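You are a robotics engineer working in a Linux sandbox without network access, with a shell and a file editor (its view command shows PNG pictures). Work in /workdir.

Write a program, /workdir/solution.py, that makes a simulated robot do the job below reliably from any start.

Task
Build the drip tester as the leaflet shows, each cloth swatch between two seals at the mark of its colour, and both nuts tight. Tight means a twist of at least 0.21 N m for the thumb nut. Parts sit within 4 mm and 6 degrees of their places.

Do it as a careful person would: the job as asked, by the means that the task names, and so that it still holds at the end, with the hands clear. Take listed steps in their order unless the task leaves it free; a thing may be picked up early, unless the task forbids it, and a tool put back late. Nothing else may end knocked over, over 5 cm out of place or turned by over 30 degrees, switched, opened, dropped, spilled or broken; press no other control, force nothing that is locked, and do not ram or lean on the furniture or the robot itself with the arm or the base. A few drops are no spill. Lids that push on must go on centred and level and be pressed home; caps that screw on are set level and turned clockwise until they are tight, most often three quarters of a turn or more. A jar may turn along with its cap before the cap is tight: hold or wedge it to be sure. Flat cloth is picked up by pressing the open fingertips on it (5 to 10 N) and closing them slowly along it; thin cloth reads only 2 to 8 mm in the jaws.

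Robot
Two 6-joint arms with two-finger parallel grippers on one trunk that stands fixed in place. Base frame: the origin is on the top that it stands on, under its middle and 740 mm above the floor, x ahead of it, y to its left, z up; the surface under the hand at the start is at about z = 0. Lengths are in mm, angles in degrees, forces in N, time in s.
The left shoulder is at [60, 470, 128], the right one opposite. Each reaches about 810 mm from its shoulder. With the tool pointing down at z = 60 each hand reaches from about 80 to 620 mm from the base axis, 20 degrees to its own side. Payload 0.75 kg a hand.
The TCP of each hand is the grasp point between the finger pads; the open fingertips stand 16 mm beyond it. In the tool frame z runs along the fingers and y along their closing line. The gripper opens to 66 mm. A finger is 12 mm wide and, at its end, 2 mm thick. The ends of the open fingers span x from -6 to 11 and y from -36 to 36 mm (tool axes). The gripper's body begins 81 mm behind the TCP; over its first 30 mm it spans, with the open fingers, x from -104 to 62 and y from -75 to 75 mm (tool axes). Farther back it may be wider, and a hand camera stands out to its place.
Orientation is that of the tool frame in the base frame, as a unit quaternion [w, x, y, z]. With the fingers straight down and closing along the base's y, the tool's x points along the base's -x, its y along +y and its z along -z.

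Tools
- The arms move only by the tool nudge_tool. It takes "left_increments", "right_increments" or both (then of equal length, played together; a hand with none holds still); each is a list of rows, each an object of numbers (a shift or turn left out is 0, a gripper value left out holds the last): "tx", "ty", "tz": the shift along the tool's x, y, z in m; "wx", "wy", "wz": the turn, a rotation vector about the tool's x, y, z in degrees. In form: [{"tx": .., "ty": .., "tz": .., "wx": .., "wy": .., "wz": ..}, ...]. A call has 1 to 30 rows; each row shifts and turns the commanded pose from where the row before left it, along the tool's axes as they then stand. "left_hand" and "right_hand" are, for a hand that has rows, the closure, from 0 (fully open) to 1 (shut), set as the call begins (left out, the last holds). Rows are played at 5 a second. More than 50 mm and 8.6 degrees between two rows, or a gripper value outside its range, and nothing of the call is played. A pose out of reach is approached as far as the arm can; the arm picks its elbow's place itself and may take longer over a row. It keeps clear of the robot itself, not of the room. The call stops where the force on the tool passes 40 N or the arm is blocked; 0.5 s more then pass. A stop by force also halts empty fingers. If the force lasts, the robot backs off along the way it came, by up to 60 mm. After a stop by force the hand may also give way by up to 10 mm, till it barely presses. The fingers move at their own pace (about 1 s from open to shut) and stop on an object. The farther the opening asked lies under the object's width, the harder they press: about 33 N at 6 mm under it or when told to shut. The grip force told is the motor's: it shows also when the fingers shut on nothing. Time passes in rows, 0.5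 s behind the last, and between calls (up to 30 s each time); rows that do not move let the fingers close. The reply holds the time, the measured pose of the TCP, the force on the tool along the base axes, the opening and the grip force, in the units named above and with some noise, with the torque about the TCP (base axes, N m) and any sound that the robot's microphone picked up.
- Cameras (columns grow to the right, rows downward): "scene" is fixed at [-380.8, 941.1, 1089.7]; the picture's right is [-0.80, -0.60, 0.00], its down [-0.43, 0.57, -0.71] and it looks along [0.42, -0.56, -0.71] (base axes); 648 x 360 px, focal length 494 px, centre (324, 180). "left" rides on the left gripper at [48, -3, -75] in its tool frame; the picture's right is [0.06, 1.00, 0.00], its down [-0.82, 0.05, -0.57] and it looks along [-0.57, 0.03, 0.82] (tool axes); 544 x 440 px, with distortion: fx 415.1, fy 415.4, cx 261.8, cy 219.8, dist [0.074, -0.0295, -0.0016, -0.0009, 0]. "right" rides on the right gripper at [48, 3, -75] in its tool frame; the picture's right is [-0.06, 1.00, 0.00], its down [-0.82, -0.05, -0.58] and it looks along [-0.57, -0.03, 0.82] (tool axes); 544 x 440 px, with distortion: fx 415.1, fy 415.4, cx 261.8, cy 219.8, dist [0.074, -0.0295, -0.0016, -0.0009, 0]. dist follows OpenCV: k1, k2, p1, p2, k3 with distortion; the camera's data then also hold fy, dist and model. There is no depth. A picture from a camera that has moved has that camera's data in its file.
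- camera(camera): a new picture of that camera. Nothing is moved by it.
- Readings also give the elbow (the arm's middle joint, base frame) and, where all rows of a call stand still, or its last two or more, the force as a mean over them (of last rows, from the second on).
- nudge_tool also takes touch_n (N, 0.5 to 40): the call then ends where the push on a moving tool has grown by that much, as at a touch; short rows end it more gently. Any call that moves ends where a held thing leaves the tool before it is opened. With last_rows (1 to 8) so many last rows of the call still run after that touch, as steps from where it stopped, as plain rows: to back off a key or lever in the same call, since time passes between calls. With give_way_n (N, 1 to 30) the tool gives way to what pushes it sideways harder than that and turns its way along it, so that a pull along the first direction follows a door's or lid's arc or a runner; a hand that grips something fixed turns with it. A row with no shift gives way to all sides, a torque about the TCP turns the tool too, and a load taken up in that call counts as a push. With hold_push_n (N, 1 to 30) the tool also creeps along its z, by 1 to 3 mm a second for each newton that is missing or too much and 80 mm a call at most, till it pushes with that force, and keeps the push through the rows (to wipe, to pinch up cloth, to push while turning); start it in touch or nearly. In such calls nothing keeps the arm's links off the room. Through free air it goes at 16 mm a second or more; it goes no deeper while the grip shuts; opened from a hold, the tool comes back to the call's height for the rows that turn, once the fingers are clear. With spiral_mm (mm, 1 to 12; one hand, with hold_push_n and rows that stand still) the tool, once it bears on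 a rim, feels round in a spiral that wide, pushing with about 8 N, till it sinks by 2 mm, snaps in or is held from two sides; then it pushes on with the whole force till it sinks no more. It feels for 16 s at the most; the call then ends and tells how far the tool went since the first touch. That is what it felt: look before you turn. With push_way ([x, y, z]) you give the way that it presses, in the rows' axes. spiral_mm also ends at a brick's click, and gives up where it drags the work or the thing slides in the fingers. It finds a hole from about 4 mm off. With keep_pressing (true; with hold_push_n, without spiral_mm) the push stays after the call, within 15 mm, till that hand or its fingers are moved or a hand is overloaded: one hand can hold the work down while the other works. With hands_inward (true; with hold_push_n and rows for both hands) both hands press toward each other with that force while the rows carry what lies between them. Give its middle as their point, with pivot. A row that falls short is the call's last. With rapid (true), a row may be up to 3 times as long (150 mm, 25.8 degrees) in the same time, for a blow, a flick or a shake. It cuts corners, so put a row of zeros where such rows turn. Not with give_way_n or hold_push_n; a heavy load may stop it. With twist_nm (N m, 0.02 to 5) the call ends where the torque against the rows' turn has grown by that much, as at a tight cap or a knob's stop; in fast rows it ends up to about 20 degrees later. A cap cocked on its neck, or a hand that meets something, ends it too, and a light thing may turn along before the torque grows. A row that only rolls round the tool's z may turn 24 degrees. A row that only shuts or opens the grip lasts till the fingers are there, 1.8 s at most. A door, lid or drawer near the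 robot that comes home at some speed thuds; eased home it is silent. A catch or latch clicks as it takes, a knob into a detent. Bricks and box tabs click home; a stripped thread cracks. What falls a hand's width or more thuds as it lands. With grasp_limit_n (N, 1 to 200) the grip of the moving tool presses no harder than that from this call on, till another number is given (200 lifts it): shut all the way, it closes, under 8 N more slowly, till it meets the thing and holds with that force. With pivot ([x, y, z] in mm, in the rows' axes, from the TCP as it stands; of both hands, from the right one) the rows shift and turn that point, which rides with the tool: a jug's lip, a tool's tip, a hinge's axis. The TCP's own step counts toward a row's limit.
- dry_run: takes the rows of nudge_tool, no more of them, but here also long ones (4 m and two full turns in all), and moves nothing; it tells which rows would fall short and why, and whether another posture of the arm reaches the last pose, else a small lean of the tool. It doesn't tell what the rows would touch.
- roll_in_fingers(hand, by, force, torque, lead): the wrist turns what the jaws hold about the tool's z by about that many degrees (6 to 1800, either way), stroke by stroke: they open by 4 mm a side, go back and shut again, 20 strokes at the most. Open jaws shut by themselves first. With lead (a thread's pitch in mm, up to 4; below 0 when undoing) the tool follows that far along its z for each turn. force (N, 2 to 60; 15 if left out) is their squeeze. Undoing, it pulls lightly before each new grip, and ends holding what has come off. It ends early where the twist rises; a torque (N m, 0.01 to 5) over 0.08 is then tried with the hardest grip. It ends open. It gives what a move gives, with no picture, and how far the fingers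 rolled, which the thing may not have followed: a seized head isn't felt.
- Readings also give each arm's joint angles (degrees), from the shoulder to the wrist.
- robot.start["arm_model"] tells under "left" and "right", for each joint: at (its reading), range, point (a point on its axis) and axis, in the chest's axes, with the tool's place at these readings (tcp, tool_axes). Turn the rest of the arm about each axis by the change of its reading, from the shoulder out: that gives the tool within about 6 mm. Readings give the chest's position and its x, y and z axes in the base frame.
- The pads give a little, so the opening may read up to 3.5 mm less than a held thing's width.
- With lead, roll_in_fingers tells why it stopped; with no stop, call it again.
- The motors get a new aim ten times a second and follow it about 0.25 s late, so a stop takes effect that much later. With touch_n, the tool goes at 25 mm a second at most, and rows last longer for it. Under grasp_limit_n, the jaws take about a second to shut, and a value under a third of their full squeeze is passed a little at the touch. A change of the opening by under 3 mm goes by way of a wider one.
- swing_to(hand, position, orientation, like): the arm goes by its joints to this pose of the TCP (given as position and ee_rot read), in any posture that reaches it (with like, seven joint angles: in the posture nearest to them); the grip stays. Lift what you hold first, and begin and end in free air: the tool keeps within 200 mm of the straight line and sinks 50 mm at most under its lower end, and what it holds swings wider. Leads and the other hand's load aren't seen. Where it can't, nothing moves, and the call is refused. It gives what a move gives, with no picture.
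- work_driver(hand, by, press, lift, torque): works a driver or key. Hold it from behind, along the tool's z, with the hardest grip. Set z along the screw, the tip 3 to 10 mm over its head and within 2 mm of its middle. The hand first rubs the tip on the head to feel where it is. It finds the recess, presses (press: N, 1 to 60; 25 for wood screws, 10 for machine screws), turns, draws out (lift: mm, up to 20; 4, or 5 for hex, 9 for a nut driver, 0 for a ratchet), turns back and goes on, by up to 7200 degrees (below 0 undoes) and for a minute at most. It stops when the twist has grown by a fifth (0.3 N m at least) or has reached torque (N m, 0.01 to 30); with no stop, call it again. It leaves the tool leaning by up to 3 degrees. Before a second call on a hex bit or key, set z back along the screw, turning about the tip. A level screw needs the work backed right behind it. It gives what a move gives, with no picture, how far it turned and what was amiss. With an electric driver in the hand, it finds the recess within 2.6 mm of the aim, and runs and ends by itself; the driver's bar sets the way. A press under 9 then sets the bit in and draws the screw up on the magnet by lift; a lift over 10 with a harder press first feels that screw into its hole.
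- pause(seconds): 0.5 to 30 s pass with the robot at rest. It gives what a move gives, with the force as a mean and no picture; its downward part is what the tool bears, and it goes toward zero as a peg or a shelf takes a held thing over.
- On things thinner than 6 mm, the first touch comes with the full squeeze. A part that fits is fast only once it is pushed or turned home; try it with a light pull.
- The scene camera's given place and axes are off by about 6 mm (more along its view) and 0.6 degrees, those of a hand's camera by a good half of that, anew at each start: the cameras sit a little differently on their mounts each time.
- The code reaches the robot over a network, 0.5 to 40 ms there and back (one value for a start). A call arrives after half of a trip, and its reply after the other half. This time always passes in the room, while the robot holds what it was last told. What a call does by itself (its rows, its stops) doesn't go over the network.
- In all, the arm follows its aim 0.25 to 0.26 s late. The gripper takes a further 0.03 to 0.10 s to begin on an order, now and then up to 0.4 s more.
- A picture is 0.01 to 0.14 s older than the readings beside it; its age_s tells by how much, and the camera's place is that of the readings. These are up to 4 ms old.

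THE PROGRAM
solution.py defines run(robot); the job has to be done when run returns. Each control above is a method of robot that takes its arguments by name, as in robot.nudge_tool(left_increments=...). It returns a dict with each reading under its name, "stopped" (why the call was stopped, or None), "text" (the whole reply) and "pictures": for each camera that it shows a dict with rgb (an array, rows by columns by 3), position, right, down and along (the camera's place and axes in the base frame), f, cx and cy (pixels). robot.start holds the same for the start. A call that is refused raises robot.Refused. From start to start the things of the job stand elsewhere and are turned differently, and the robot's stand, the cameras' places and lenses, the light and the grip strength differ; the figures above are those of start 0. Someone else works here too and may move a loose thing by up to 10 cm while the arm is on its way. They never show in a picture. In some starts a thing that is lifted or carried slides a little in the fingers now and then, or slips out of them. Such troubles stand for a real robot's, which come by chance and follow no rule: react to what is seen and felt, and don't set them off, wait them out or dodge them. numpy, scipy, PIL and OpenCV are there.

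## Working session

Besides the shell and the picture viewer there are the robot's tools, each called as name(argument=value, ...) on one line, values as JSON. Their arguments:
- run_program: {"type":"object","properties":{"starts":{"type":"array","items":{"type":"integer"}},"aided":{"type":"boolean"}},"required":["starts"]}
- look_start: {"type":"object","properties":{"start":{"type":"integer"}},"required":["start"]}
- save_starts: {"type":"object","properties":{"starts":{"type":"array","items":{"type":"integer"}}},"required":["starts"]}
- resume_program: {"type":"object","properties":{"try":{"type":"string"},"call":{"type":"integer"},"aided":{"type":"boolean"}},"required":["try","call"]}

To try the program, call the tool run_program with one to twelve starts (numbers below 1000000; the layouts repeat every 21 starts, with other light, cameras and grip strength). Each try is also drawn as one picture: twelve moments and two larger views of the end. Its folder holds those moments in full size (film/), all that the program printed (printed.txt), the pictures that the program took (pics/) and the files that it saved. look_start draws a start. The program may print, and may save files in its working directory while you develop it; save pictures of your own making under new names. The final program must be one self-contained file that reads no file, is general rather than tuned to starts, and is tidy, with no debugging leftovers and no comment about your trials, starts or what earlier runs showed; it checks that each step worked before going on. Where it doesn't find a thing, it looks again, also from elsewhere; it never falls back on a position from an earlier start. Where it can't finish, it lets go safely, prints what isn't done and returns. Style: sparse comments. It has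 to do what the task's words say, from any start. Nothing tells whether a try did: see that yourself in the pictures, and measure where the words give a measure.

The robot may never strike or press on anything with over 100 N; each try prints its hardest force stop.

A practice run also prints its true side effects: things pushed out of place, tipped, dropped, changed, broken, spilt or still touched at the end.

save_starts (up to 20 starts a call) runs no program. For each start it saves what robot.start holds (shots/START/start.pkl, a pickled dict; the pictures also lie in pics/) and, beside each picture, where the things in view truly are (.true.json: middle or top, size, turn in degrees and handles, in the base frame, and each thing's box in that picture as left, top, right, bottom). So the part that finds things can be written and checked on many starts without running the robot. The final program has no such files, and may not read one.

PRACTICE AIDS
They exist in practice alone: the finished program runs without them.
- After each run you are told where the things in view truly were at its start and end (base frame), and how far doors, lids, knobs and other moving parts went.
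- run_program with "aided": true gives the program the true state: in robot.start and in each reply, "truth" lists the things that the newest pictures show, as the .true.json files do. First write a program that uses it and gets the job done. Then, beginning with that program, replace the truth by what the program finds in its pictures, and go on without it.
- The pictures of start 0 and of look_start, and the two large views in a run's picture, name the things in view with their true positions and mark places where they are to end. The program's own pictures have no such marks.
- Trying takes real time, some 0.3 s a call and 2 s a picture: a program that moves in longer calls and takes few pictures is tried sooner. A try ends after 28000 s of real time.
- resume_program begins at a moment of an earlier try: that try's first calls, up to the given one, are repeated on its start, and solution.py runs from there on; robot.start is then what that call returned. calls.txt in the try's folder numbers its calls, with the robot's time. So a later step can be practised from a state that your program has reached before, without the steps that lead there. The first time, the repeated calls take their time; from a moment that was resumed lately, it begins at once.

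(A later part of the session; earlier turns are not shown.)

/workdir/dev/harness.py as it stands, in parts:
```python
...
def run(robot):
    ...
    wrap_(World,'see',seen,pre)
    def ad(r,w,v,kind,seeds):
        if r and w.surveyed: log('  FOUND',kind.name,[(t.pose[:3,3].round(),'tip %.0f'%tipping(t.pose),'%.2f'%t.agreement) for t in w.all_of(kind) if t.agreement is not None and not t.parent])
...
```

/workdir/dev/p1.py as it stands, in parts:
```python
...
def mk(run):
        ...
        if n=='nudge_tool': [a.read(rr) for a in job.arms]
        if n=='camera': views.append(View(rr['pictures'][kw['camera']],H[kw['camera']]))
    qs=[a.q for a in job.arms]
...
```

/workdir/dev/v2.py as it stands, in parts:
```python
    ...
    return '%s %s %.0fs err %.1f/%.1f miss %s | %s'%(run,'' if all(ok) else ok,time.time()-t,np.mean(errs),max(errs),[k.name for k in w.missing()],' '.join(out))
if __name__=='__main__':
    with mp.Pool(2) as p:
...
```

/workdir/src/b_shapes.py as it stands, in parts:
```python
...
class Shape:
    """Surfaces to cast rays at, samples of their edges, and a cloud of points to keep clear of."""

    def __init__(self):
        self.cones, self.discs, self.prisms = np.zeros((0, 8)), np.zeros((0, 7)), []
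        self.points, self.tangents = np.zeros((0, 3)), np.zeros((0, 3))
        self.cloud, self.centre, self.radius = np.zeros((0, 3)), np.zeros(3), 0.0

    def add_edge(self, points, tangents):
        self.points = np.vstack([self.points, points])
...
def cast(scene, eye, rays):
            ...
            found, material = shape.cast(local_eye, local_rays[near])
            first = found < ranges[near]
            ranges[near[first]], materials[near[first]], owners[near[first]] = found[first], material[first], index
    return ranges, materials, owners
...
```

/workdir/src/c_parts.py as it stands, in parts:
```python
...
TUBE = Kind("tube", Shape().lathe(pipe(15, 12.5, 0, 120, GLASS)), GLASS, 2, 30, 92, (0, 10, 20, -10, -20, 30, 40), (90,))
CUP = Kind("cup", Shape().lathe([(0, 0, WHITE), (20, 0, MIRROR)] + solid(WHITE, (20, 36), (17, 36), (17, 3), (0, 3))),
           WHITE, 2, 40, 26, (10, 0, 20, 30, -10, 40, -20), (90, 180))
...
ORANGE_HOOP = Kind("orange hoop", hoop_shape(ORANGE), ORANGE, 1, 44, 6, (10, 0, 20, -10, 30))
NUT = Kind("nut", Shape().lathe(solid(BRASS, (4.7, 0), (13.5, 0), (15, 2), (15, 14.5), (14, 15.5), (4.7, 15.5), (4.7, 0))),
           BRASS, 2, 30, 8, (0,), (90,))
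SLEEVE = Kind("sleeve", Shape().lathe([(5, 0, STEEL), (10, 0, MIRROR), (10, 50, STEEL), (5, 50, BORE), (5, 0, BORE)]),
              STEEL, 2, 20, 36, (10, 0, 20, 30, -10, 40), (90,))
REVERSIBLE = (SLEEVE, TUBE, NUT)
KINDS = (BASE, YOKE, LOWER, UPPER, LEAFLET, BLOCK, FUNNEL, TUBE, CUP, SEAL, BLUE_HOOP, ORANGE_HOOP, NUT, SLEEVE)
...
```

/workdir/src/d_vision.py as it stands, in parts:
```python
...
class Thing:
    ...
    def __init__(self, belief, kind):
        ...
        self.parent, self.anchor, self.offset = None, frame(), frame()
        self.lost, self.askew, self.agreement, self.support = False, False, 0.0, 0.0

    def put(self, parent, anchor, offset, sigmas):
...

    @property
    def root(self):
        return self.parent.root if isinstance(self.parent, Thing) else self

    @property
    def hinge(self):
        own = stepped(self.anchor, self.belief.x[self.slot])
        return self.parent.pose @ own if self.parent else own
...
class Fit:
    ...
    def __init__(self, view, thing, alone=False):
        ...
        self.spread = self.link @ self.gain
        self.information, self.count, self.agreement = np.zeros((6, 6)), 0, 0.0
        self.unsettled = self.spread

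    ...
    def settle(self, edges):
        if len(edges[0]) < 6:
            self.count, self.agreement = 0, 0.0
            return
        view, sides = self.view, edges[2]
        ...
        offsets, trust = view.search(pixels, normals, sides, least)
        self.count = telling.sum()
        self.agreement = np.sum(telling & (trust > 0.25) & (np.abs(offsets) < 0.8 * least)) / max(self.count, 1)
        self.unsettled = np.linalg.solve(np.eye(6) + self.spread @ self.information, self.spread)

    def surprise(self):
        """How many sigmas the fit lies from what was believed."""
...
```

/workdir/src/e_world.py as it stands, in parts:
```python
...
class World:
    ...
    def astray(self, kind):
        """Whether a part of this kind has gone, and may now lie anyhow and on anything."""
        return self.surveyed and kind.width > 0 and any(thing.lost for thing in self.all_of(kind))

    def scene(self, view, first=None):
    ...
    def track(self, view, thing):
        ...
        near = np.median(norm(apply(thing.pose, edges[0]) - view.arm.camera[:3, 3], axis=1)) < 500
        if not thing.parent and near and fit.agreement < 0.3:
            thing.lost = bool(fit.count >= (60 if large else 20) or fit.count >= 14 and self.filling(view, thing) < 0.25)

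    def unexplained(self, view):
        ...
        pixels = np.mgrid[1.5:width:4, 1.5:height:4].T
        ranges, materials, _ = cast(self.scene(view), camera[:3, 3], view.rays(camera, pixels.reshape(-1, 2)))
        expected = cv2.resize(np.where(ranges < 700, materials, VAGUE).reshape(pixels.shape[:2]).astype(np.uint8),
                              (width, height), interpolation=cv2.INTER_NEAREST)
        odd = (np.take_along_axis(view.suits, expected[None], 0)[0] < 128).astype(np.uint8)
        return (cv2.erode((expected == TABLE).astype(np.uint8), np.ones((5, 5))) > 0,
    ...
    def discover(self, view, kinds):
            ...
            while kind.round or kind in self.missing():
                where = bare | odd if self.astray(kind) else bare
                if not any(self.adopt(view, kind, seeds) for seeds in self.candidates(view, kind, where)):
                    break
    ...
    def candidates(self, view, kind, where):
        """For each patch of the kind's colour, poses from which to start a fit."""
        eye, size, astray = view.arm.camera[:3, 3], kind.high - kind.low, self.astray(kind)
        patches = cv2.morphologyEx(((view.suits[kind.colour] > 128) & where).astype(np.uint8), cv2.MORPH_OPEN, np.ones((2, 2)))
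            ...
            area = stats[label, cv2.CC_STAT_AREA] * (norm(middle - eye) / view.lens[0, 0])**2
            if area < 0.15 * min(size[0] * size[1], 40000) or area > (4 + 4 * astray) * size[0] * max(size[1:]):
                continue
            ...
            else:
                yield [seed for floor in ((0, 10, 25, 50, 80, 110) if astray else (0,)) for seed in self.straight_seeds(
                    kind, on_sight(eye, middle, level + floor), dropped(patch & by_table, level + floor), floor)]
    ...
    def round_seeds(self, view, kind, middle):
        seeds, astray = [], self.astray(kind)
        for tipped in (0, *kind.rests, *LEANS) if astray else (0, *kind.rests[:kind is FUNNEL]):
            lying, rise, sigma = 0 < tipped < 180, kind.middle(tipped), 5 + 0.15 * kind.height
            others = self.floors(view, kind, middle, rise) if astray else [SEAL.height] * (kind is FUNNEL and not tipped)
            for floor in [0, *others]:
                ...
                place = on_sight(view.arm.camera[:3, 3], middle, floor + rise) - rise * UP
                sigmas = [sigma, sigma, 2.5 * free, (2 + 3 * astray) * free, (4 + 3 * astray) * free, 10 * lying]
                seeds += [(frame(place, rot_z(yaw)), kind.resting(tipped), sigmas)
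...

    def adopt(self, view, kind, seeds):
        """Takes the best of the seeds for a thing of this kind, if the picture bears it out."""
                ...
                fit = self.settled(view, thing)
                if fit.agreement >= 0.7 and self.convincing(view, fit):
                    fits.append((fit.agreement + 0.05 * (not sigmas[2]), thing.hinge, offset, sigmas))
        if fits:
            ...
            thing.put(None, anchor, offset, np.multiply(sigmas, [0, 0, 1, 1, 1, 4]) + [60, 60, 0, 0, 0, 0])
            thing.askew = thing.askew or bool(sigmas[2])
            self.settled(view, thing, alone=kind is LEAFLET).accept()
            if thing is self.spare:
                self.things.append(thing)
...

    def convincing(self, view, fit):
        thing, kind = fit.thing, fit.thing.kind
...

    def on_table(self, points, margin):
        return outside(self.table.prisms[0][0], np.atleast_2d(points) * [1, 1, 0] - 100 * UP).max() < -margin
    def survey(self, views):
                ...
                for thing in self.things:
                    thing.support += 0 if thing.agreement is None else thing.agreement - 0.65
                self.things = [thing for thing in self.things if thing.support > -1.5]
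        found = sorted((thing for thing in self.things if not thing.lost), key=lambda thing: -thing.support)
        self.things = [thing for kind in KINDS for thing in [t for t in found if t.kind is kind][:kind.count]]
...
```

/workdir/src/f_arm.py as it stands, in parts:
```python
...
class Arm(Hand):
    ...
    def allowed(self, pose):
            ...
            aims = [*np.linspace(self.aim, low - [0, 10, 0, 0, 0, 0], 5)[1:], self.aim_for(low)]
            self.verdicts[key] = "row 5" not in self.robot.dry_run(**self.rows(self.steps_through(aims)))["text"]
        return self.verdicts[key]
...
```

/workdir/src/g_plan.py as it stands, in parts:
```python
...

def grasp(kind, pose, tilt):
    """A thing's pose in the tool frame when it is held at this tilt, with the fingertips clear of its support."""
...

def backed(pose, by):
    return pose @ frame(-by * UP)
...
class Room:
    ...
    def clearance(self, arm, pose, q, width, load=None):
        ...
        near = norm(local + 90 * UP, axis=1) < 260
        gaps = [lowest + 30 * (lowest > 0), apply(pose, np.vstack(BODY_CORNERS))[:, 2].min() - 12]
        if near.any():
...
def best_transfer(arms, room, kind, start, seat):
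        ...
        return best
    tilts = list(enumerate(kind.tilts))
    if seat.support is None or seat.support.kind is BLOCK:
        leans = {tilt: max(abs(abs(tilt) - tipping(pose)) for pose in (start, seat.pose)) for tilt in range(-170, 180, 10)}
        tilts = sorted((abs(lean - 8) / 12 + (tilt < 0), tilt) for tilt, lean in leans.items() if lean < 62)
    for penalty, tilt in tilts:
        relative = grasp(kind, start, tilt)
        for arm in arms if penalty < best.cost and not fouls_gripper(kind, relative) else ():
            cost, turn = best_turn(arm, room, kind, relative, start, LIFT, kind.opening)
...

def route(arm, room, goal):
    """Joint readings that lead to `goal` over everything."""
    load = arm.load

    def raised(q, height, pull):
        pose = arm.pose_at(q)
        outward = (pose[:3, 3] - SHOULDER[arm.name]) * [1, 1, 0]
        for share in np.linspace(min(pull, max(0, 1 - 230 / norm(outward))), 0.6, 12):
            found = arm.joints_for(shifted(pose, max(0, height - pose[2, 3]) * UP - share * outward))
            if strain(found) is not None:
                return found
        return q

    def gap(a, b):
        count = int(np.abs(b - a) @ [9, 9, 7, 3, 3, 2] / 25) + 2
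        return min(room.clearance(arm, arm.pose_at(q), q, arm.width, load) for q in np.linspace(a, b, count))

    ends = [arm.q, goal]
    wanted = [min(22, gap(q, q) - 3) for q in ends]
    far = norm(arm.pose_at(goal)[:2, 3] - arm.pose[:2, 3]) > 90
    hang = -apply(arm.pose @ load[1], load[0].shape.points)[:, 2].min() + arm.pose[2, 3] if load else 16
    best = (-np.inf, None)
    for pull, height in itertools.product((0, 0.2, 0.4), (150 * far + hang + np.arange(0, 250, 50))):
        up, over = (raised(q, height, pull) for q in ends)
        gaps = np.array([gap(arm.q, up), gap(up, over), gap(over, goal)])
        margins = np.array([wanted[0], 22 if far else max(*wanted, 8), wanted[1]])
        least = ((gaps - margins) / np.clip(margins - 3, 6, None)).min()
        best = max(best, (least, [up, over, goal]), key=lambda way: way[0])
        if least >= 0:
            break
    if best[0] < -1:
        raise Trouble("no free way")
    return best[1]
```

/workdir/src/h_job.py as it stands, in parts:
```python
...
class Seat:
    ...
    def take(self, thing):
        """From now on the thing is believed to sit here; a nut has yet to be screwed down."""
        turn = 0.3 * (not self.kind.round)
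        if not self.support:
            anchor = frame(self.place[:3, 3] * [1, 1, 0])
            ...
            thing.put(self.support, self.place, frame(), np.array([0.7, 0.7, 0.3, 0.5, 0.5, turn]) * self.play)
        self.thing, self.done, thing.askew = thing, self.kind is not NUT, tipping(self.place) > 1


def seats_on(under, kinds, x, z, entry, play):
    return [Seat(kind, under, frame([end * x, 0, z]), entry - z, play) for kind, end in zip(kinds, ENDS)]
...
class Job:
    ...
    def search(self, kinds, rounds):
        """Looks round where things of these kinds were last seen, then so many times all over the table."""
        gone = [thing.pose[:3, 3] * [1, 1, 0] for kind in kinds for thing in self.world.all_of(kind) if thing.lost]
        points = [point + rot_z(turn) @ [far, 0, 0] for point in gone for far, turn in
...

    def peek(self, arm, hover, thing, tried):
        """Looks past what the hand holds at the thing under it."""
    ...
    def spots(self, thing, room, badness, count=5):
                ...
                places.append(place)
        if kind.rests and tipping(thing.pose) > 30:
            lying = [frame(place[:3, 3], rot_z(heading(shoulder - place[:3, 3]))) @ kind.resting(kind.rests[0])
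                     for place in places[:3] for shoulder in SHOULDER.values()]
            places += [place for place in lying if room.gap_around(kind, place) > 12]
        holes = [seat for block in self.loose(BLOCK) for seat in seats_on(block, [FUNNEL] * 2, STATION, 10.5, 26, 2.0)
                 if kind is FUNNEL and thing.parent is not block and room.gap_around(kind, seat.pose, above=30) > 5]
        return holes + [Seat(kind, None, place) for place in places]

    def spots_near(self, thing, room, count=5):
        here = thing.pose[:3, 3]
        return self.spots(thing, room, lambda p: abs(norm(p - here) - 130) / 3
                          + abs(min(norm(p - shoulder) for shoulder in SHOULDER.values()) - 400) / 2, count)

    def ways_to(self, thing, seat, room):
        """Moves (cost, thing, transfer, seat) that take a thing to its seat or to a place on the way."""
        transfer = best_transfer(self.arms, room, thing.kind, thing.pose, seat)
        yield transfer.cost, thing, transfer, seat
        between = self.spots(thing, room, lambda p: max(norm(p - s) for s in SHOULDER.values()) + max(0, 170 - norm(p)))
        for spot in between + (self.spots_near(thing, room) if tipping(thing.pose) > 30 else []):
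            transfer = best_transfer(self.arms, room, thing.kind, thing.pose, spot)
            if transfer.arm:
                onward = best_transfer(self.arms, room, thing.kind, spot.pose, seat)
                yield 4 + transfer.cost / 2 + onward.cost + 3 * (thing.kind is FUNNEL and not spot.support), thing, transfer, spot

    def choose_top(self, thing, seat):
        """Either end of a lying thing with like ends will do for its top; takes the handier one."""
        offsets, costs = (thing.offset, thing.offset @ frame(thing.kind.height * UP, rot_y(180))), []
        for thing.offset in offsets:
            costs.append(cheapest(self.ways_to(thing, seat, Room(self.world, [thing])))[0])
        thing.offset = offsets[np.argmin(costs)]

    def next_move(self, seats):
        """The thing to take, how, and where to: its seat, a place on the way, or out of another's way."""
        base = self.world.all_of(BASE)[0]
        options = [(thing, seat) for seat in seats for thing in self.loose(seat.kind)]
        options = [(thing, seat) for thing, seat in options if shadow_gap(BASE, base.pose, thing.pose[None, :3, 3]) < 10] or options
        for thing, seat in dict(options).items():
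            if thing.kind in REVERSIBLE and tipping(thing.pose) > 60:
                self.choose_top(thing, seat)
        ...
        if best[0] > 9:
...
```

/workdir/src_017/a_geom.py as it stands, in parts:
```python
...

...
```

```bash
cd /workdir && cp -r src src_018 && cat dev/ed.py && cd dev && python - <<'E'
from ed import *
sub('b','''    """Surfaces to cast rays at, samples of their edges, and a cloud of points to keep clear of."""

    def __init__(self):
        self.cones, self.discs, self.prisms = np.zeros((0, 8)), np.zeros((0, 7)), []
''','''    """Surfaces to cast rays at, samples of their edges, and a cloud of points to keep clear of.

    A glossy shape shows its own colour, `gloss`, on the faces that look up, and mirrors the table on the others.
    """

    def __init__(self, gloss=None):
        self.cones, self.discs, self.prisms, self.gloss = np.zeros((0, 8)), np.zeros((0, 7)), [], gloss
''')
sub('b','''            first = found < ranges[near]
''','''            if shape.gloss and abs(pose[2, 2]) < 0.6:
                material = np.select([material == MIRROR, material == shape.gloss], [shape.gloss, MIRROR], material)
            first = found < ranges[near]
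''')
sub('c','''CUP = Kind("cup", Shape().lathe([(0, 0, WHITE), (20, 0, MIRROR)] + solid(WHITE, (20, 36), (17, 36), (17, 3), (0, 3))),''',
'''CUP = Kind("cup", Shape(WHITE).lathe([(0, 0, WHITE), (20, 0, MIRROR)] + solid(WHITE, (20, 36), (17, 36), (17, 3), (0, 3))),''')
sub('c','''Kind("sleeve", Shape().lathe(''','''Kind("sleeve", Shape(STEEL).lathe(''')
sub('c','''(4.7, 0), (13.5, 0), (15, 2), (15, 14.5), (14, 15.5), (4.7, 15.5), (4.7, 0))),
           BRASS, 2, 30, 8, (0,), (90,))''','''(4.7, 0), (8.6, 0), (8.6, 4.5), (15, 4.5), (15, 15.5), (4.7, 15.5), (4.7, 0))),
           BRASS, 2, 30, 9, (0,), (90, 180))''')
sub('c','REVERSIBLE = (SLEEVE, TUBE, NUT)','REVERSIBLE, TWO_FACED = (SLEEVE, TUBE), (CUP, NUT)')
sub('d','''        self.count = telling.sum()
        self.agreement = np.sum(telling & (trust > 0.25) & (np.abs(offsets) < 0.8 * least)) / max(self.count, 1)
''','''        met = (trust > 0.25) & (np.abs(offsets) < 0.8 * least)
        self.count, self.evidence = telling.sum(), 2 * met.sum() - len(met)
        self.agreement = np.sum(telling & met) / max(self.count, 1)
''')
sub('d','''        self.information, self.count, self.agreement = np.zeros((6, 6)), 0, 0.0
''','''        self.information, self.count, self.agreement, self.evidence = np.zeros((6, 6)), 0, 0.0, 0
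''')
sub('d','''            self.count, self.agreement = 0, 0.0
''','''            self.count, self.agreement, self.evidence = 0, 0.0, 0
''')
E
cat > replay.py <<'E'
from lib import *
import harness,re
def trace(run): return [l.rstrip('\n') for l in open(rundir(run)+'/trace.txt')]
def views(run,calls,L=None):
    """yields (job, view, call) for picture calls after the checkpoint that precedes calls[0]; caller must call see"""
    L=L or load(run,False); d=rundir(run); ck=max(f for f in glob.glob(d+'/ck/0*.pkl')+glob.glob(d+'/ck/1*.pkl') if int(f[-8:-4])<calls[0]); k0=int(ck[-8:-4]); job=harness.restore(ck); H={a.name:a for a in job.arms}
    for k,n,kw,r,dt in L:
        if k<=k0: continue
        if k>calls[-1]: break
        if 'left_position' in r:
            for a in job.arms: a.read(r)
        if n=='camera':
            p=r['pictures'][kw['camera']]; p['rgb']=cv2.imread(p['file'])[:,:,::-1].copy(); yield job,View(p,H[kw['camera']]),k
def seen(run,k,L=None):
    """world and view from a seeNNNN checkpoint"""
    L=L or load(run,False); w,arm=harness.restore(rundir(run)+'/ck/see%04d.pkl'%k); p=list([r for n,_,_,r,_ in L if n==k][0]['pictures'].values())[0]
    p['rgb']=cv2.imread(p['file'])[:,:,::-1].copy(); return w,View(p,arm)
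def picks(run,name):
    T=trace(run); out=[]
    for i,l in enumerate(T):
        m=re.match(r' *(\d+) MOVE t=\S+ real=\S+ '+name+r' \[(.*?)\]',l)
        if m:
            ks=[]
            for l2 in T[i+1:]:
                if 'jaws' in l2 or 'TROUBLE' in l2: break
                if ' look ' in l2: ks.append(int(l2.split()[0]))
            if ks: out.append((np.array(m[2].split(),float),ks))
    return out
E
cat > f1.py <<'E'
# evidence for the true and the flipped pose
from replay import *
import multiprocessing as mp
def trial(w,v,t,flip):
    x,cov,a,o=w.belief.x.copy(),w.belief.cov.copy(),t.anchor,t.offset; pose=t.pose
    if flip: pose=pose@frame(t.kind.height*UP,rot_y(180))
    an=frame(pose[:3,3]); t.put(None,an,inv(an)@pose,[4,4,1.5,2,2,2]); fit=Fit(v,t,True); 
    for _ in range(2): fit.settle(w.edges(v,t))
    n=len(w.edges(v,t)[0]); w.belief.x,w.belief.cov,t.anchor,t.offset=x,cov,a,o
    return fit.evidence,n,fit.agreement
def one(run):
    cv2.setNumThreads(1); L=load(run,False); out=[]
    for name in ('cup','nut'):
        for at,ks in picks(run,name)[:2]:
            for job,v,k in views(run,ks,L):
                w=job.world; w.see(v); t=min(w.all_of(harness.KN[name]),key=lambda t:norm(t.pose[:3,3]-at)); v.grade(v.arm.table)
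                out.append('%s %d %s d%.0f ag %.2f  true %d/%d %.2f flip %d/%d %.2f'%(run,k,name,norm(t.pose[:3,3]-v.arm.camera[:3,3]),t.agreement or 0,*trial(w,v,t,0),*trial(w,v,t,1)))
    return '\n'.join(out)
if __name__=='__main__':
    with mp.Pool(2) as p:
        for s in p.imap(one,sys.argv[1:]): print(s,flush=True)
E
cd ..; export OMP_NUM_THREADS=1 OPENBLAS_NUM_THREADS=1; python dev/f1.py 18_42 18_45 18_47 18_49 18_52 18_53 2>&1 | tail -60
```

```text
def sub(f,a,b):
    f='/workdir/src/'+{'a':'a_geom','b':'b_shapes','c':'c_parts','d':'d_vision','e':'e_world','f':'f_arm','g':'g_plan','h':'h_job'}[f]+'.py'
    s=open(f).read(); assert s.count(a)==1,(f,s.count(a),a); open(f,'w').write(s.replace(a,b))
def between(f,a,z,b):
    f='/workdir/src/'+{'a':'a_geom','b':'b_shapes','c':'c_parts','d':'d_vision','e':'e_world','f':'f_arm','g':'g_plan','h':'h_job'}[f]+'.py'
    s=open(f).read(); assert s.count(a)==1,(f,s.count(a),a); i=s.index(a); j=s.index(z,i+len(a)) if z else len(s); open(f,'w').write(s[:i]+b+s[j:])
multiprocessing.pool.RemoteTraceback: 
"""
Traceback (most recent call last):
  File "/workdir/dev/f1.py", line 16, in one
    w=job.world; w.see(v); t=min(w.all_of(harness.KN[name]),key=lambda t:norm(t.pose[:3,3]-at)); v.grade(v.arm.table)
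                 ~~~~~^^^
  File "/workdir/src/e_world.py", line 96, in see
    self.track(view, thing)
    ~~~~~~~~~~^^^^^^^^^^^^^
  File "/workdir/src/e_world.py", line 122, in track
    edges = self.edges(view, thing)
  File "/workdir/src/e_world.py", line 38, in edges
    points, tangents, sides = visible_edges(view, view.arm.camera, self.scene(view, member))
                              ~~~~~~~~~~~~~^^^^^^^^^^^^^^^^^^^^^^^^^^^^^^^^^^^^^^^^^^^^^^^^^
  File "/workdir/src/d_vision.py", line 126, in visible_edges
    ranges, materials, owners = (a.reshape(4, -1) for a in cast(scene, camera[:3, 3], view.rays(camera, beside)))
                                                           ~~~~^^^^^^^^^^^^^^^^^^^^^^^^^^^^^^^^^^^^^^^^^^^^^^^^^
  File "/workdir/src/b_shapes.py", line 151, in cast
    if shape.gloss and abs(pose[2, 2]) < 0.6:
       ^^^^^^^^^^^
AttributeError: 'Shape' object has no attribute 'gloss'
"""

The above exception was the direct cause of the following exception:

Traceback (most recent call last):
  File "/workdir/dev/f1.py", line 21, in <module>
    for s in p.imap(one,sys.argv[1:]): print(s,flush=True)
             ~~~~~~^^^^^^^^^^^^^^^^^^
AttributeError: 'Shape' object has no attribute 'gloss'
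```

```bash
cd /workdir && echo "Shape.gloss=None  # for old checkpoints" >> dev/lib.py && export OMP_NUM_THREADS=1 OPENBLAS_NUM_THREADS=1; python dev/f1.py 18_42 18_45 18_47 18_49 18_52 18_53 2>&1 | tail -60
```

```text
18_42 97 cup d159 ag 1.00  true 81/115 1.00 flip 61/61 1.00
18_42 99 cup d140 ag 1.00  true 95/119 1.00 flip 67/67 1.00
18_42 115 cup d160 ag 1.00  true 82/114 1.00 flip 48/60 1.00
18_42 117 cup d139 ag 0.95  true 113/121 0.95 flip 67/69 1.00
18_42 385 nut d135 ag 0.73  true 59/75 0.86 flip -2/120 0.75
18_42 387 nut d114 ag 0.76  true 59/75 0.85 flip -1/119 0.81
18_42 492 nut d137 ag 0.86  true 67/76 0.95 flip 29/115 0.91
18_42 494 nut d118 ag 0.88  true 62/76 0.98 flip 20/116 0.81
18_45 105 cup d161 ag 1.00  true 75/117 1.00 flip 62/64 1.00
18_45 107 cup d141 ag 1.00  true 86/118 1.00 flip 65/65 1.00
18_45 140 cup d160 ag 1.00  true 81/117 1.00 flip 60/60 1.00
18_45 142 cup d140 ag 1.00  true 99/123 1.00 flip 67/67 1.00
18_45 343 nut d140 ag 0.91  true 69/81 0.91 flip 32/120 0.79
18_45 345 nut d121 ag 0.93  true 71/80 0.94 flip 21/120 0.82
18_45 458 nut d143 ag 0.91  true 70/76 0.95 flip 13/117 1.00
18_45 460 nut d123 ag 0.88  true 67/77 0.95 flip 1/117 0.91
18_47 116 cup d156 ag 1.00  true 77/113 1.00 flip 58/60 1.00
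18_47 118 cup d134 ag 1.00  true 83/115 1.00 flip 63/63 1.00
18_47 139 cup d157 ag 1.00  true 70/112 1.00 flip 60/60 1.00
18_47 141 cup d136 ag 1.00  true 77/113 1.00 flip 60/62 1.00
18_47 337 nut d144 ag 0.75  true 52/82 0.75 flip 8/120 0.79
18_47 339 nut d122 ag 0.79  true 63/80 0.84 flip -10/118 0.75
18_47 432 nut d142 ag 0.70  true 60/76 0.86 flip 23/121 0.73
18_47 434 nut d124 ag 0.79  true 53/81 0.79 flip -7/119 0.81
18_49 85 cup d169 ag 1.00  true 102/123 1.00 flip 71/73 1.00
18_49 87 cup d147 ag 1.00  true 99/123 1.00 flip 69/73 1.00
18_49 110 cup d168 ag 1.00  true 92/118 1.00 flip 66/66 1.00
18_49 112 cup d147 ag 1.00  true 93/123 1.00 flip 73/73 1.00
18_49 358 nut d152 ag 0.62  true 33/80 0.59 flip -7/121 0.62
18_49 360 nut d128 ag 0.65  true 31/81 0.64 flip 7/121 0.62
18_49 369 nut d512 ag 0.81  true 47/67 0.89 flip 34/101 0.89
18_49 408 nut d139 ag 0.67  true 41/74 0.80 flip 26/119 0.67
18_49 410 nut d119 ag 0.81  true 53/74 0.86 flip 54/119 0.79
18_52 95 cup d158 ag 1.00  true 104/126 1.00 flip 73/73 1.00
18_52 97 cup d139 ag 1.00  true 98/117 1.00 flip 63/71 1.00
18_52 114 cup d158 ag 1.00  true 83/119 1.00 flip 67/67 1.00
18_52 116 cup d138 ag 1.00  true 77/121 1.00 flip 71/71 1.00
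18_52 366 nut d144 ag 0.96  true 68/72 0.98 flip 18/120 0.80
18_52 368 nut d124 ag 0.92  true 64/75 0.92 flip -2/120 0.79
18_52 451 nut d143 ag 0.70  true 61/77 0.86 flip 31/121 0.75
18_52 453 nut d122 ag 0.70  true 49/75 0.78 flip 30/118 0.77
18_53 167 cup d165 ag 1.00  true 81/113 1.00 flip 57/59 1.00
18_53 169 cup d143 ag 1.00  true 88/116 1.00 flip 62/66 1.00
18_53 188 cup d162 ag 1.00  true 51/121 1.00 flip 64/70 1.00
18_53 190 cup d141 ag 1.00  true 56/122 1.00 flip 66/72 1.00
18_53 437 nut d143 ag 0.73  true 55/75 0.82 flip 16/118 0.75
18_53 439 nut d122 ag 0.72  true 60/75 0.83 flip -2/120 0.78
18_53 511 nut d142 ag 0.73  true 57/75 0.82 flip 14/120 0.75
18_53 513 nut d123 ag 0.80  true 67/75 0.92 flip 2/120 0.78
```

```bash
cd /workdir && cat > dev/f2.py <<'E'
from f1 import *
for run,name,ks,at in (('18_44','cup',[231,233],[284,396,20]),('18_44','cup',[260,263],[284,396,20]),('18_44','cup',[267,269],[284,396,20]),('18_49','nut',[478,480],[148,80,0]),('18_49','nut',[483,485],[148,80,0]),('18_49','nut',[488,490],[148,80,0])):
    for job,v,k in views(run,ks):
        w=job.world; w.see(v); t=min(w.all_of(harness.KN[name]),key=lambda t:norm(t.pose[:3,3]-at)); v.grade(v.arm.table)
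        if name=='nut': t.put(None,frame(t.pose[:3,3]*[1,1,0]),frame(),[1]*6)
        print('%s %d %s d%.0f ag %.2f  as is %d/%d %.2f flip %d/%d %.2f'%(run,k,name,norm(t.pose[:3,3]-v.arm.camera[:3,3]),t.agreement or 0,*trial(w,v,t,0),*trial(w,v,t,1)))
E
export OMP_NUM_THREADS=1 OPENBLAS_NUM_THREADS=1; python dev/f2.py 2>&1 | tail -20
```

```text
18_44 175 cup d285 ag 1.00  as is 76/76 1.00 flip 66/90 1.00
18_44 231 cup d168 ag 0.68  as is 21/59 0.68 flip 1/79 0.66
18_44 233 cup d147 ag 0.31  as is -1/35 0.31 flip -16/56 0.31
18_44 260 cup d316 ag 1.00  as is 58/90 1.00 flip 72/74 1.00
18_44 263 cup d394 ag 0.92  as is 58/84 0.90 flip 65/73 0.90
18_44 267 cup d316 ag 1.00  as is 60/91 1.00 flip 75/76 1.00
18_44 269 cup d394 ag 0.97  as is 67/83 0.97 flip 69/73 0.95
18_49 478 nut d334 ag 1.00  as is 41/73 1.00 flip 104/114 1.00
18_49 480 nut d409 ag 1.00  as is 56/74 1.00 flip 108/117 1.00
18_49 483 nut d333 ag 1.00  as is 46/74 0.96 flip 106/114 1.00
18_49 485 nut d409 ag 1.00  as is 54/74 1.00 flip 100/116 1.00
18_49 488 nut d333 ag 1.00  as is 46/72 1.00 flip 104/114 1.00
18_49 490 nut d409 ag 1.00  as is 55/74 1.00 flip 105/117 1.00
```

```bash
cd /workdir/dev && python - <<'E'
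from ed import *
sub('c','REVERSIBLE, TWO_FACED = (SLEEVE, TUBE), (CUP, NUT)','''REVERSIBLE = (SLEEVE, TUBE)
# One end of these has edges that the other lacks; so large a share of them must show for it to be that end.
TWO_FACED = {CUP: 0.27, NUT: 0.7}''')
sub('d','''        self.count, self.evidence = telling.sum(), 2 * met.sum() - len(met)
''','''        self.count, self.met, self.tried = telling.sum(), met.sum(), len(met)
''')
sub('d','''        self.information, self.count, self.agreement, self.evidence = np.zeros((6, 6)), 0, 0.0, 0
''','''        self.information, self.pull = np.zeros((6, 6)), np.zeros(6)
        self.agreement = self.count = self.met = self.tried = 0
''')
sub('d','''            self.count, self.agreement, self.evidence = 0, 0.0, 0
''','''            self.agreement = self.count = self.met = self.tried = 0
''')
sub('d','''    def surprise(self):''','''    def evidence(self):
        """Edges that were found count for the fit, the others against it."""
        return self.met - TWO_FACED.get(self.thing.kind, 0.5) * self.tried

    def surprise(self):''')
sub('d','''        self.lost, self.askew, self.agreement, self.support = False, False, 0.0, 0.0
''','''        self.lost, self.askew, self.agreement, self.credit, self.conviction = False, False, 0.0, 0.0, np.inf
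''')
sub('d','''    @property
    def root(self):''','''    @property
    def both_ways(self):
        """Its offset as it is, and turned end for end."""
        return self.offset, self.offset @ frame(self.kind.height * UP, rot_y(180))

    @property
    def root(self):''')
sub('e','''                    thing.support += 0 if thing.agreement is None else thing.agreement - 0.65
                self.things = [thing for thing in self.things if thing.support > -1.5]
        found = sorted((thing for thing in self.things if not thing.lost), key=lambda thing: -thing.support)''','''                    thing.credit += 0 if thing.agreement is None else thing.agreement - 0.65
                self.things = [thing for thing in self.things if thing.credit > -1.5]
        found = sorted((thing for thing in self.things if not thing.lost), key=lambda thing: -thing.credit)''')
sub('e','''        """Whether a part of this kind has gone, and may now lie anyhow and on anything."""
        return self.surveyed and kind.width > 0 and any(thing.lost for thing in self.all_of(kind))
''','''        """Whether a part of this kind has gone from its place, and may now lie on its side."""
        return self.surveyed and kind.width > 0 and any(thing.lost for thing in self.all_of(kind))

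    def fallen(self, kind):
        """Whether a part of this kind has gone that may now lie anyhow and on anything."""
        return self.astray(kind) and any(thing.lost and thing.askew for thing in self.all_of(kind))
''')
sub('e','''                self.track(view, thing)
''','''                self.track(view, thing)
                if thing.conviction < 25 and (thing.agreement or 0) > 0.6 and thing is not arm.held:
                    self.reconsider(view, thing)
''')
sub('e','''        if not thing.parent and near and fit.agreement < 0.3:
            thing.lost = bool(fit.count >= (60 if large else 20) or fit.count >= 14 and self.filling(view, thing) < 0.25)
''','''        if not thing.parent and near and fit.agreement < 0.3 and (large or self.exposure(view, thing) > 0.3):
            thing.lost = bool(fit.count >= (60 if large else 20) or fit.count >= 14 and self.filling(view, thing) < 0.25)

    def reconsider(self, view, thing):
        """Turns a fallen thing end for end once the pictures, taken together, speak for that."""
        self.belief.loosen(thing.slot, self.freedom(thing) / 2)
        trials = []
        for thing.offset in thing.both_ways:
            fit = self.match(view, thing, self.edges(view, thing))
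            trials.append((fit, thing.offset, self.belief.x))
            fit.reject()
        conviction = thing.conviction + trials[0][0].evidence() - trials[1][0].evidence()
        fit, thing.offset, self.belief.x = trials[int(conviction < 0)]
        thing.conviction = abs(conviction)
        fit.accept()
''')
sub('e','''        ranges, materials, _ = cast(self.scene(view), camera[:3, 3], view.rays(camera, pixels.reshape(-1, 2)))
        expected = cv2.resize(np.where(ranges < 700, materials, VAGUE).reshape(pixels.shape[:2]).astype(np.uint8),
                              (width, height), interpolation=cv2.INTER_NEAREST)
''','''        scene = self.scene(view)
        ranges, materials, owners = cast(scene, camera[:3, 3], view.rays(camera, pixels.reshape(-1, 2)))
        printed = np.array([shape is LEAFLET.shape for shape, _ in scene])[owners]
        expected = cv2.resize(np.where((ranges > 700) | printed, VAGUE, materials).reshape(pixels.shape[:2]).astype(np.uint8),
                              (width, height), interpolation=cv2.INTER_NEAREST)
''')
sub('e','''                where = bare | odd if self.astray(kind) else bare
                if not any(self.adopt(view, kind, seeds) for seeds in self.candidates(view, kind, where)):''','''                where = bare | odd if self.fallen(kind) else bare
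                if not any(self.adopt(view, kind, seeds, where) for seeds in self.candidates(view, kind, where)):''')
sub('e','''        eye, size, astray = view.arm.camera[:3, 3], kind.high - kind.low, self.astray(kind)''','''        eye, size, fallen = view.arm.camera[:3, 3], kind.high - kind.low, self.fallen(kind)''')
sub('e','(4 + 4 * astray) * size[0]','(4 + 4 * fallen) * size[0]')
sub('e','((0, 10, 25, 50, 80, 110) if astray else (0,))','((0, 10, 25, 50, 80, 110) if fallen else (0,))')
sub('e','''        seeds, astray = [], self.astray(kind)
        for tipped in (0, *kind.rests, *LEANS) if astray else (0, *kind.rests[:kind is FUNNEL]):''','''        seeds, fallen = [], self.fallen(kind)
        rests = kind.rests if self.astray(kind) else kind.rests[:kind is FUNNEL]
        for tipped in (0, *rests, *LEANS * fallen):''')
sub('e','''others = self.floors(view, kind, middle, rise) if astray else''','''others = self.floors(view, kind, middle, rise) if fallen else''')
sub('e','''(2 + 3 * astray) * free, (4 + 3 * astray) * free''','''(2 + 3 * fallen) * free, (4 + 3 * fallen) * free''')
sub('e','def adopt(self, view, kind, seeds):','def adopt(self, view, kind, seeds, where):')
sub('e','''                if fit.agreement >= 0.7 and self.convincing(view, fit):
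                    fits.append((fit.agreement + 0.05 * (not sigmas[2]), thing.hinge, offset, sigmas))''','''                if self.convincing(view, fit, where):
                    merit = fit.agreement + 0.05 * (not sigmas[2]) + fit.evidence() / 200 * kind.round
                    fits.append((merit, thing.hinge, offset, sigmas))''')
sub('e','''            thing.askew = thing.askew or bool(sigmas[2])
''','''            thing.askew = thing.askew or bool(sigmas[2])
            thing.conviction = 0 if thing.askew and kind in TWO_FACED else np.inf
''')
between('e','    def convincing(self, view, fit):','    def on_table(','''    def convincing(self, view, fit, where):
        thing, kind, fallen = fit.thing, fit.thing.kind, self.fallen(fit.thing.kind)
        if fit.agreement < (0.6 if fallen else 0.7) or fit.count < 12 or fit.vagueness() > 3.5:
            return False
        needed = 0.1 if kind is LEAFLET else 0.6 if kind.round and not self.astray(kind) else 0.35
        centre = apply(thing.pose, kind.shape.centre)
        crowded = not fallen and any(outside(other.kind.planes, apply(inv(other.pose), [centre]))[0] < -3
                                     for other in self.things if not other.lost and not other.parent)
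        reach = min(norm(centre - shoulder) for shoulder in SHOULDER.values())
        placed = self.on_table(centre, 10 if fallen else 25) and (thing.pose[0, 1] > 0.8 if kind is LEAFLET else reach < 650)
        return (placed and not crowded and self.exposure(view, thing) > needed + self.wariness
                and self.filling(view, thing) > 0.5 + self.wariness and (not fallen or self.filling(view, thing, where) > 0.3))

    def exposure(self, view, thing):
        """The share of a thing's edges that is in the picture and not hidden by something else."""
        seen = visible_edges(view, view.arm.camera, self.scene(view, thing))[0]
        whole = visible_edges(view, view.arm.camera, [(thing.kind.shape, thing.pose), (self.table, frame())], everywhere=True)[0]
        return len(seen) / max(len(whole), 1)

    def filling(self, view, thing, where=None):
        """How well the pixels that the thing covers have its colours; with `where`, only those in that mask count for it."""
        camera = view.arm.camera
        corners = np.clip(view.project(camera, apply(thing.pose, thing.kind.shape.cloud)), BORDER, view.size - BORDER)
        pixels = np.stack(np.meshgrid(*np.linspace(corners.min(0), corners.max(0), 24).T), -1).reshape(-1, 2).astype(int)
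        _, materials, owners = cast(self.scene(view, thing), camera[:3, 3], view.rays(camera, pixels))
        own = (owners == 0) & (materials != MIRROR)
        counted = own if where is None else own & where[pixels[:, 1], pixels[:, 0]]
        return view.suit(materials[counted], pixels[counted]).sum() / max(own.sum(), 1)

''')
sub('f','''self.verdicts[key] = "row 5" not in self.robot''','''self.verdicts[key] = "5 (row" not in self.robot''')
between('g','def grasp(kind, pose, tilt):','def backed(','''def grasp(kind, tilt, poses):
    """A thing's pose in the tool frame when it is held at this tilt, with the fingertips clear of what it rests on."""
    relative = frame(PAD * [kind is not NUT, 1, 1]) @ inv(tool_pose(kind.grip * UP, 0, tilt))
    for pose in poses:
        up = rot_y(-np.copysign(tipping(pose), tilt)) @ UP
        gap = (apply(inv(relative), [[-6, 0, 16], [10, 0, 16]]) @ up).min() - (kind.shape.points @ up).min()
        relative = relative @ frame(min(0, gap - 1.2) * up)
    return relative


''')
sub('g','[:, 2].min() - 12]','[:, 2].min() - 7]')
sub('g','''    tilts = list(enumerate(kind.tilts))
    if seat.support is None or seat.support.kind is BLOCK:
        leans = {tilt: max(abs(abs(tilt) - tipping(pose)) for pose in (start, seat.pose)) for tilt in range(-170, 180, 10)}
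        tilts = sorted((abs(lean - 8) / 12 + (tilt < 0), tilt) for tilt, lean in leans.items() if lean < 62)
    for penalty, tilt in tilts:
        relative = grasp(kind, start, tilt)
''','''    tilts, ends = list(enumerate(kind.tilts)), [start]
    if seat.support is None or seat.support.kind is BLOCK:
        ends.append(seat.pose)
        leans = {tilt: max(abs(abs(tilt) - tipping(pose)) for pose in ends) for tilt in range(-175, 180, 5)}
        tilts = sorted((abs(lean - 8) / 12 + (tilt < 0), tilt) for tilt, lean in leans.items()
                       if lean < 62 and (tilt % 10 == 0 or min(leans.values()) > 30))
    for penalty, tilt in tilts:
        relative = grasp(kind, tilt, ends)
''')
between('g','def route(arm, room, goal):',None,'''def route(arm, room, goal):
    """Joint readings that lead to `goal` over everything: up, across and down."""
    load, ends = arm.load, (arm.q, goal)
    far = norm(arm.pose_at(goal)[:2, 3] - arm.pose[:2, 3]) > 90
    hang = arm.pose[2, 3] - apply(arm.held.pose, load[0].shape.points)[:, 2].min() if load else 16

    def gap(q):
        return room.clearance(arm, arm.pose_at(q), q, arm.width, load)

    def slack(a, b, margin, floor):
        """0 or more where the way from a to b keeps the margin, -1 where it nearly touches; gives up at `floor`."""
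        least = np.inf
        for q in np.linspace(a, b, int(np.abs(b - a) @ [9, 9, 7, 3, 3, 2] / 25) + 2):
            least = min(least, (gap(q) - margin) / max(margin - 3, 6))
            if least <= floor:
                break
        return least

    margins = [min(22, gap(q) - 3) for q in ends]

    @functools.cache
    def raised(end, height, pull, swing):
        """A posture above one of the ends, and the slack of the way between the two."""
        pose = arm.pose_at(ends[end])
        outward = (pose[:3, 3] - SHOULDER[arm.name]) * [1, 1, 0]
        shares = np.linspace(min(pull, 1 - 230 / norm(outward)), 0.6, 12)
        found = (arm.joints_for(shifted(pose, max(0, height - pose[2, 3]) * UP - share * outward)) for share in shares)
        q = next((q for q in found if strain(q) is not None), ends[end]) + swing * np.eye(6)[0]
        return q, slack(ends[end], q, margins[end], -1)

    detours = list(itertools.product((0, 0.2, 0.4), (0, -10, 10)))
    ways = sorted(itertools.product(150 * far + hang + np.arange(0, 250, 50), detours, detours),
                  key=lambda way: way[0] + sum(500 * pull + 20 * abs(swing) for pull, swing in way[1:]))
    best, path = -1, None
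    for height, first, last in ways:
        (up, leaving), (over, arriving) = raised(0, height, *first), raised(1, height, *last)
        if min(leaving, arriving) > best:
            least = min(leaving, arriving, slack(up, over, 22 if far else max(*margins, 8), best))
            if least > best:
                best, path = least + 0.1, [up, over, goal]
            if best >= 0:
                break
    if path is None:
        raise Trouble("no free way")
    return path
''')
sub('a','import copy\n','import copy\nimport functools\n')
sub('h','''        turn = 0.3 * (not self.kind.round)
''','''        lying = tipping(self.place) > 1
        turn = 0.3 * (lying or not self.kind.round)
''')
sub('h','self.kind is not NUT, tipping(self.place) > 1','self.kind is not NUT, lying')
between('h','        if kind.rests and tipping(thing.pose) > 30:','        holes = [','''        if kind.rests and tipping(thing.pose) > 30:
            lying = [frame(place[:3, 3], rot_z(heading(shoulder - place[:3, 3]) + flip)) @ kind.resting(90)
                     for place in places[:3] for shoulder in SHOULDER.values() for flip in (0, 180)]
            places += [place for place in lying if room.gap_around(kind, place) > 12]
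''')
between('h','    def ways_to(','    def next_move(','''    def ways_to(self, thing, seat, room):
        """Moves (cost, thing, transfer, seat) that take a thing to its seat or to a place on the way."""
        kind, tipped = thing.kind, tipping(thing.pose) > 30
        way = functools.partial(best_transfer, self.arms, room, kind)
        transfer = way(thing.pose, seat)
        yield transfer.cost, thing, transfer, seat
        spots = self.spots(thing, room, lambda p: max(norm(p - s) for s in SHOULDER.values()) + max(0, 170 - norm(p)))
        spots += self.spots_near(thing, room) if tipped else []
        righted = False
        for spot in sorted(spots, key=lambda spot: tipping(spot.pose)):
            lying = tipping(spot.pose) > 30
            transfer = Transfer() if lying and righted else way(thing.pose, spot)
            if transfer.arm and lying:
                onward = 5 + way(spot.pose, Seat(kind, None, frame(spot.pose[:3, 3] * [1, 1, 0]))).cost / 3
            elif transfer.arm:
                onward = min(way(spot.pose, seat).cost, 5 if tipped else np.inf) + 3 * (kind is FUNNEL and not spot.support)
                righted = righted or transfer.cost < 10
            else:
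                continue
            yield 4 + transfer.cost / 2 + onward, thing, transfer, spot

    def choose_top(self, thing, seat):
        """Either end of a lying thing with like ends will do for its top; takes the handier one."""
        offsets, costs = thing.both_ways, []
        for thing.offset in offsets:
            costs.append(cheapest(self.ways_to(thing, seat, Room(self.world, [thing])))[0])
        thing.offset = offsets[np.argmin(costs)]

''')
between('h','        gone = [thing.pose','    def peek(','''        gone = [thing for kind in kinds for thing in self.world.all_of(kind) if thing.lost]
        places = [thing.pose[:3, 3] * [1, 1, 0] for thing in gone]
        points = [place + rot_z(turn) @ [far, 0, 0] for far, turn in
                  [(0, 0), (90, 0), (90, 120), (90, 240), (0, 0), (140, 60), (140, 180), (140, 300)] for place in places]
        grid = [np.array([x, y, 0.0]) for x in (60, 250, 440, 620) for y in range(-600, 601, 200)]
        points += sorted(grid, key=lambda point: min([norm(point - place) for place in places] or [point[1]])) * rounds
        tried = []
        for point in points:
            if set(kinds) & set(self.world.missing()):
                for thing in gone:
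                    thing.askew = thing.askew or thing.lost and len(tried) > 3 and thing.kind.width > 0
                self.examine(point, tried)

''')
E
sed -i 's/^Shape.gloss=None.*/Shape.gloss=None; Thing.conviction=np.inf; Thing.credit=0  # for old checkpoints/' lib.py
sed -i 's/def ad(r,w,v,kind,seeds):/def ad(r,w,v,kind,*a):/' harness.py
sed -i "s/        if n=='camera': views.append/        if len(views)==16 and n=='nudge_tool': break\n        if n=='camera': views.append/" p1.py
cat > r1.py <<'E'
from lib import *
import harness
job=harness.restore('/workdir/runs/018_start51/ck/0584.pkl'); Arm.allowed=lambda s,p: True
arm=job.arms[1]; seat=[s for s in job.steps[-1] if not s.done][0]; room=Room(job.world)
c,turn=seat_turn(arm,room,seat); thing=arm.held
pose=shifted(seat.pose @ frame(rotation=rot_z(turn)), (seat.depth+LIFT) * UP) @ inv(thing.pose) @ arm.pose
t=time.time(); path=route(arm,room,arm.joints_for(pose)); print(time.time()-t,[arm.pose_at(q)[:3,3] for q in path])
print([round(min(room.clearance(arm,arm.pose_at(q),q,arm.width,arm.load) for q in np.linspace(a,b,20)),1) for a,b in zip([arm.q]+path,path)])
E
cat > p4.py <<'E'
# plan from a checkpoint till the step is done: p4.py run call [kind flip]
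from lib import *
import harness
Arm.allowed=lambda s,p: norm((p[:3,3]-SHOULDER[s.name])[:2])>170
def plan(job,n=6):
    step=[st for st in job.steps if not all(s.done for s in st)][0]; out=[]
    while (seats:=[s for s in step if not s.done]) and len(out)<n:
        t0=time.time(); job.examine=lambda *a:0
        try: t,tr,seat=job.next_move(seats)
        except Trouble as e: out.append('FAIL '+str(e)); break
        out.append('%s(%.0f)%s tilt %.0f c%.0f -> %s(%.0f) %s [%.0fs]'%(t.kind.name[:4],tipping(t.pose),tr.arm.name[0],angle_between(tr.relative[:3,2],-UP),tr.cost,seat.support.kind.name[:4] if seat.support else '',tipping(seat.pose),seat.pose[:2,3].round(),time.time()-t0))
        seat.take(t); seat.done=True
    return out
if __name__=='__main__':
    job=harness.restore(rundir(sys.argv[1])+'/ck/%04d.pkl'%int(sys.argv[2]))
    if len(sys.argv)>3:
        t=[t for t in job.loose(harness.KN[sys.argv[3]])][0]; print(tipping(t.pose))
        if sys.argv[4]=='flip': t.offset=t.both_ways[1]
        else: t.put(None,frame(t.pose[:3,3]*[1,1,0]),t.kind.resting(int(sys.argv[4])),[1]*6)
    print('\n'.join(plan(job)))
E
cd ..; export OMP_NUM_THREADS=1 OPENBLAS_NUM_THREADS=1; python dev/r1.py; ls runs/018_start44/ck | grep -v see | tail -4;  ls runs/018_start49/ck | grep -v see| tail -2; python dev/p4.py 18_44 294;  python dev/p4.py 18_44 294 cup flip; python dev/p4.py 18_44 294 cup 180; python dev/p4.py 18_49 515 nut 180
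```

```text
0.8597877025604248 [array([129.19, 175.07, 261.66]), array([ 172.01, -201.07,  321.99]), array([ 200.01, -133.83,  321.99])]
[np.float64(19.1), np.float64(20.2), np.float64(25.0)]
0280.pkl
0285.pkl
0290.pkl
0294.pkl
0511.pkl
0515.pkl
cup(91)l tilt 100 c2 -> (90) [453. 503.] [6s]
cup(90)l tilt 45 c5 -> (0) [120.  40.] [5s]
cup(0)r tilt 10 c0 -> base(0) [299.  34.] [0s]
91.27511898492847
cup(89)l tilt 80 c0 -> (90) [414. 583.] [6s]
cup(90)l tilt 45 c5 -> (0) [120.  40.] [4s]
cup(0)r tilt 10 c0 -> base(0) [299.  34.] [0s]
91.27511898492847
cup(180)l tilt 140 c5 -> (90) [426. 617.] [18s]
cup(90)l tilt 45 c6 -> (0) [120.  40.] [6s]
cup(0)r tilt 10 c0 -> base(0) [299.  34.] [0s]
14.927139679298373
FAIL the nut can't be got at
```

```bash
cd /workdir/dev && python - <<'E'
from ed import *
sub('h','''def seats_on(under,''','''def quarter_turns(pose):
    return round(tipping(pose) / 90)


def seats_at(kind, point, quarters):
    """Seats on the table for a thing that stands, lies on its side, or stands on its head."""
    yaws = [heading(shoulder - point) + flip for shoulder in SHOULDER.values() for flip in (0, 180)] if quarters == 1 else [0]
    return [Seat(kind, None, frame(point * [1, 1, 0], rot_z(yaw)) @ kind.resting(90 * quarters)) for yaw in yaws]


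def seats_on(under,''')
between('h','        if kind.rests and tipping(thing.pose) > 30:','    def spots_near(','''        holes = [seat for block in self.loose(BLOCK) for seat in seats_on(block, [FUNNEL] * 2, STATION, 10.5, 26, 2.0)
                 if kind is FUNNEL and thing.parent is not block and room.gap_around(kind, seat.pose, above=30) > 5]
        tipped = [seat for quarters in range(1, quarter_turns(thing.pose) * kind.round + 1) for place in places[:4]
                  for seat in seats_at(kind, place[:3, 3], quarters) if room.gap_around(kind, seat.pose) > 12]
        return holes + [Seat(kind, None, place) for place in places] + tipped

''')
between('h','        righted = False\n','    def choose_top(','''        for quarters in range(3):
            least = np.inf
            for spot in spots:
                transfer = way(thing.pose, spot) if quarter_turns(spot.pose) == quarters else Transfer()
                if transfer.arm and quarters:
                    onward = 3 + 2 * quarters + min(way(spot.pose, after).cost
                                                    for after in seats_at(kind, spot.pose[:3, 3], quarters - 1)) / 3
                elif transfer.arm:
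                    onward = min(way(spot.pose, seat).cost, 5 if tipped else np.inf) + 3 * (kind is FUNNEL and not spot.support)
                else:
                    continue
                least = min(least, transfer.cost + onward)
                yield 4 + transfer.cost / 2 + onward, thing, transfer, spot
            if least < 16:
                break

''')
E
cd ..; export OMP_NUM_THREADS=1 OPENBLAS_NUM_THREADS=1; (python dev/p4.py 18_44 294 cup 180; python dev/p4.py 18_49 515 nut 90 ) & python dev/p4.py 18_49 515 nut 180;  python dev/p4.py 18_51 574 funnel 180; wait
```

```text
91.27511898492847
cup(180)l tilt 140 c5 -> (90) [426. 617.] [25s]
cup(90)l tilt 45 c6 -> (0) [120.  40.] [6s]
cup(0)r tilt 10 c0 -> base(0) [299.  34.] [0s]
14.927139679298373
nut(90)r tilt 100 c1 -> (90) [ 141. -108.] [10s]
nut(90)r tilt 45 c5 -> (0) [140. -40.] [5s]
nut(0)l tilt 0 c0 -> base(0) [260.  44.] [0s]
14.927139679298373
nut(180)r tilt 170 c1 -> (180) [ 140. -100.] [85s]
nut(180)r tilt 135 c6 -> (90) [ 242. -127.] [38s]
nut(90)r tilt 50 c10 -> (0) [140. -40.] [7s]
nut(0)l tilt 0 c0 -> base(0) [260.  44.] [0s]
1.7769769913261495
funn(180)l tilt 135 c6 -> (90) [117.  72.] [37s]
funn(90)l tilt 50 c9 -> yoke(0) [ 203. -129.] [9s]
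```

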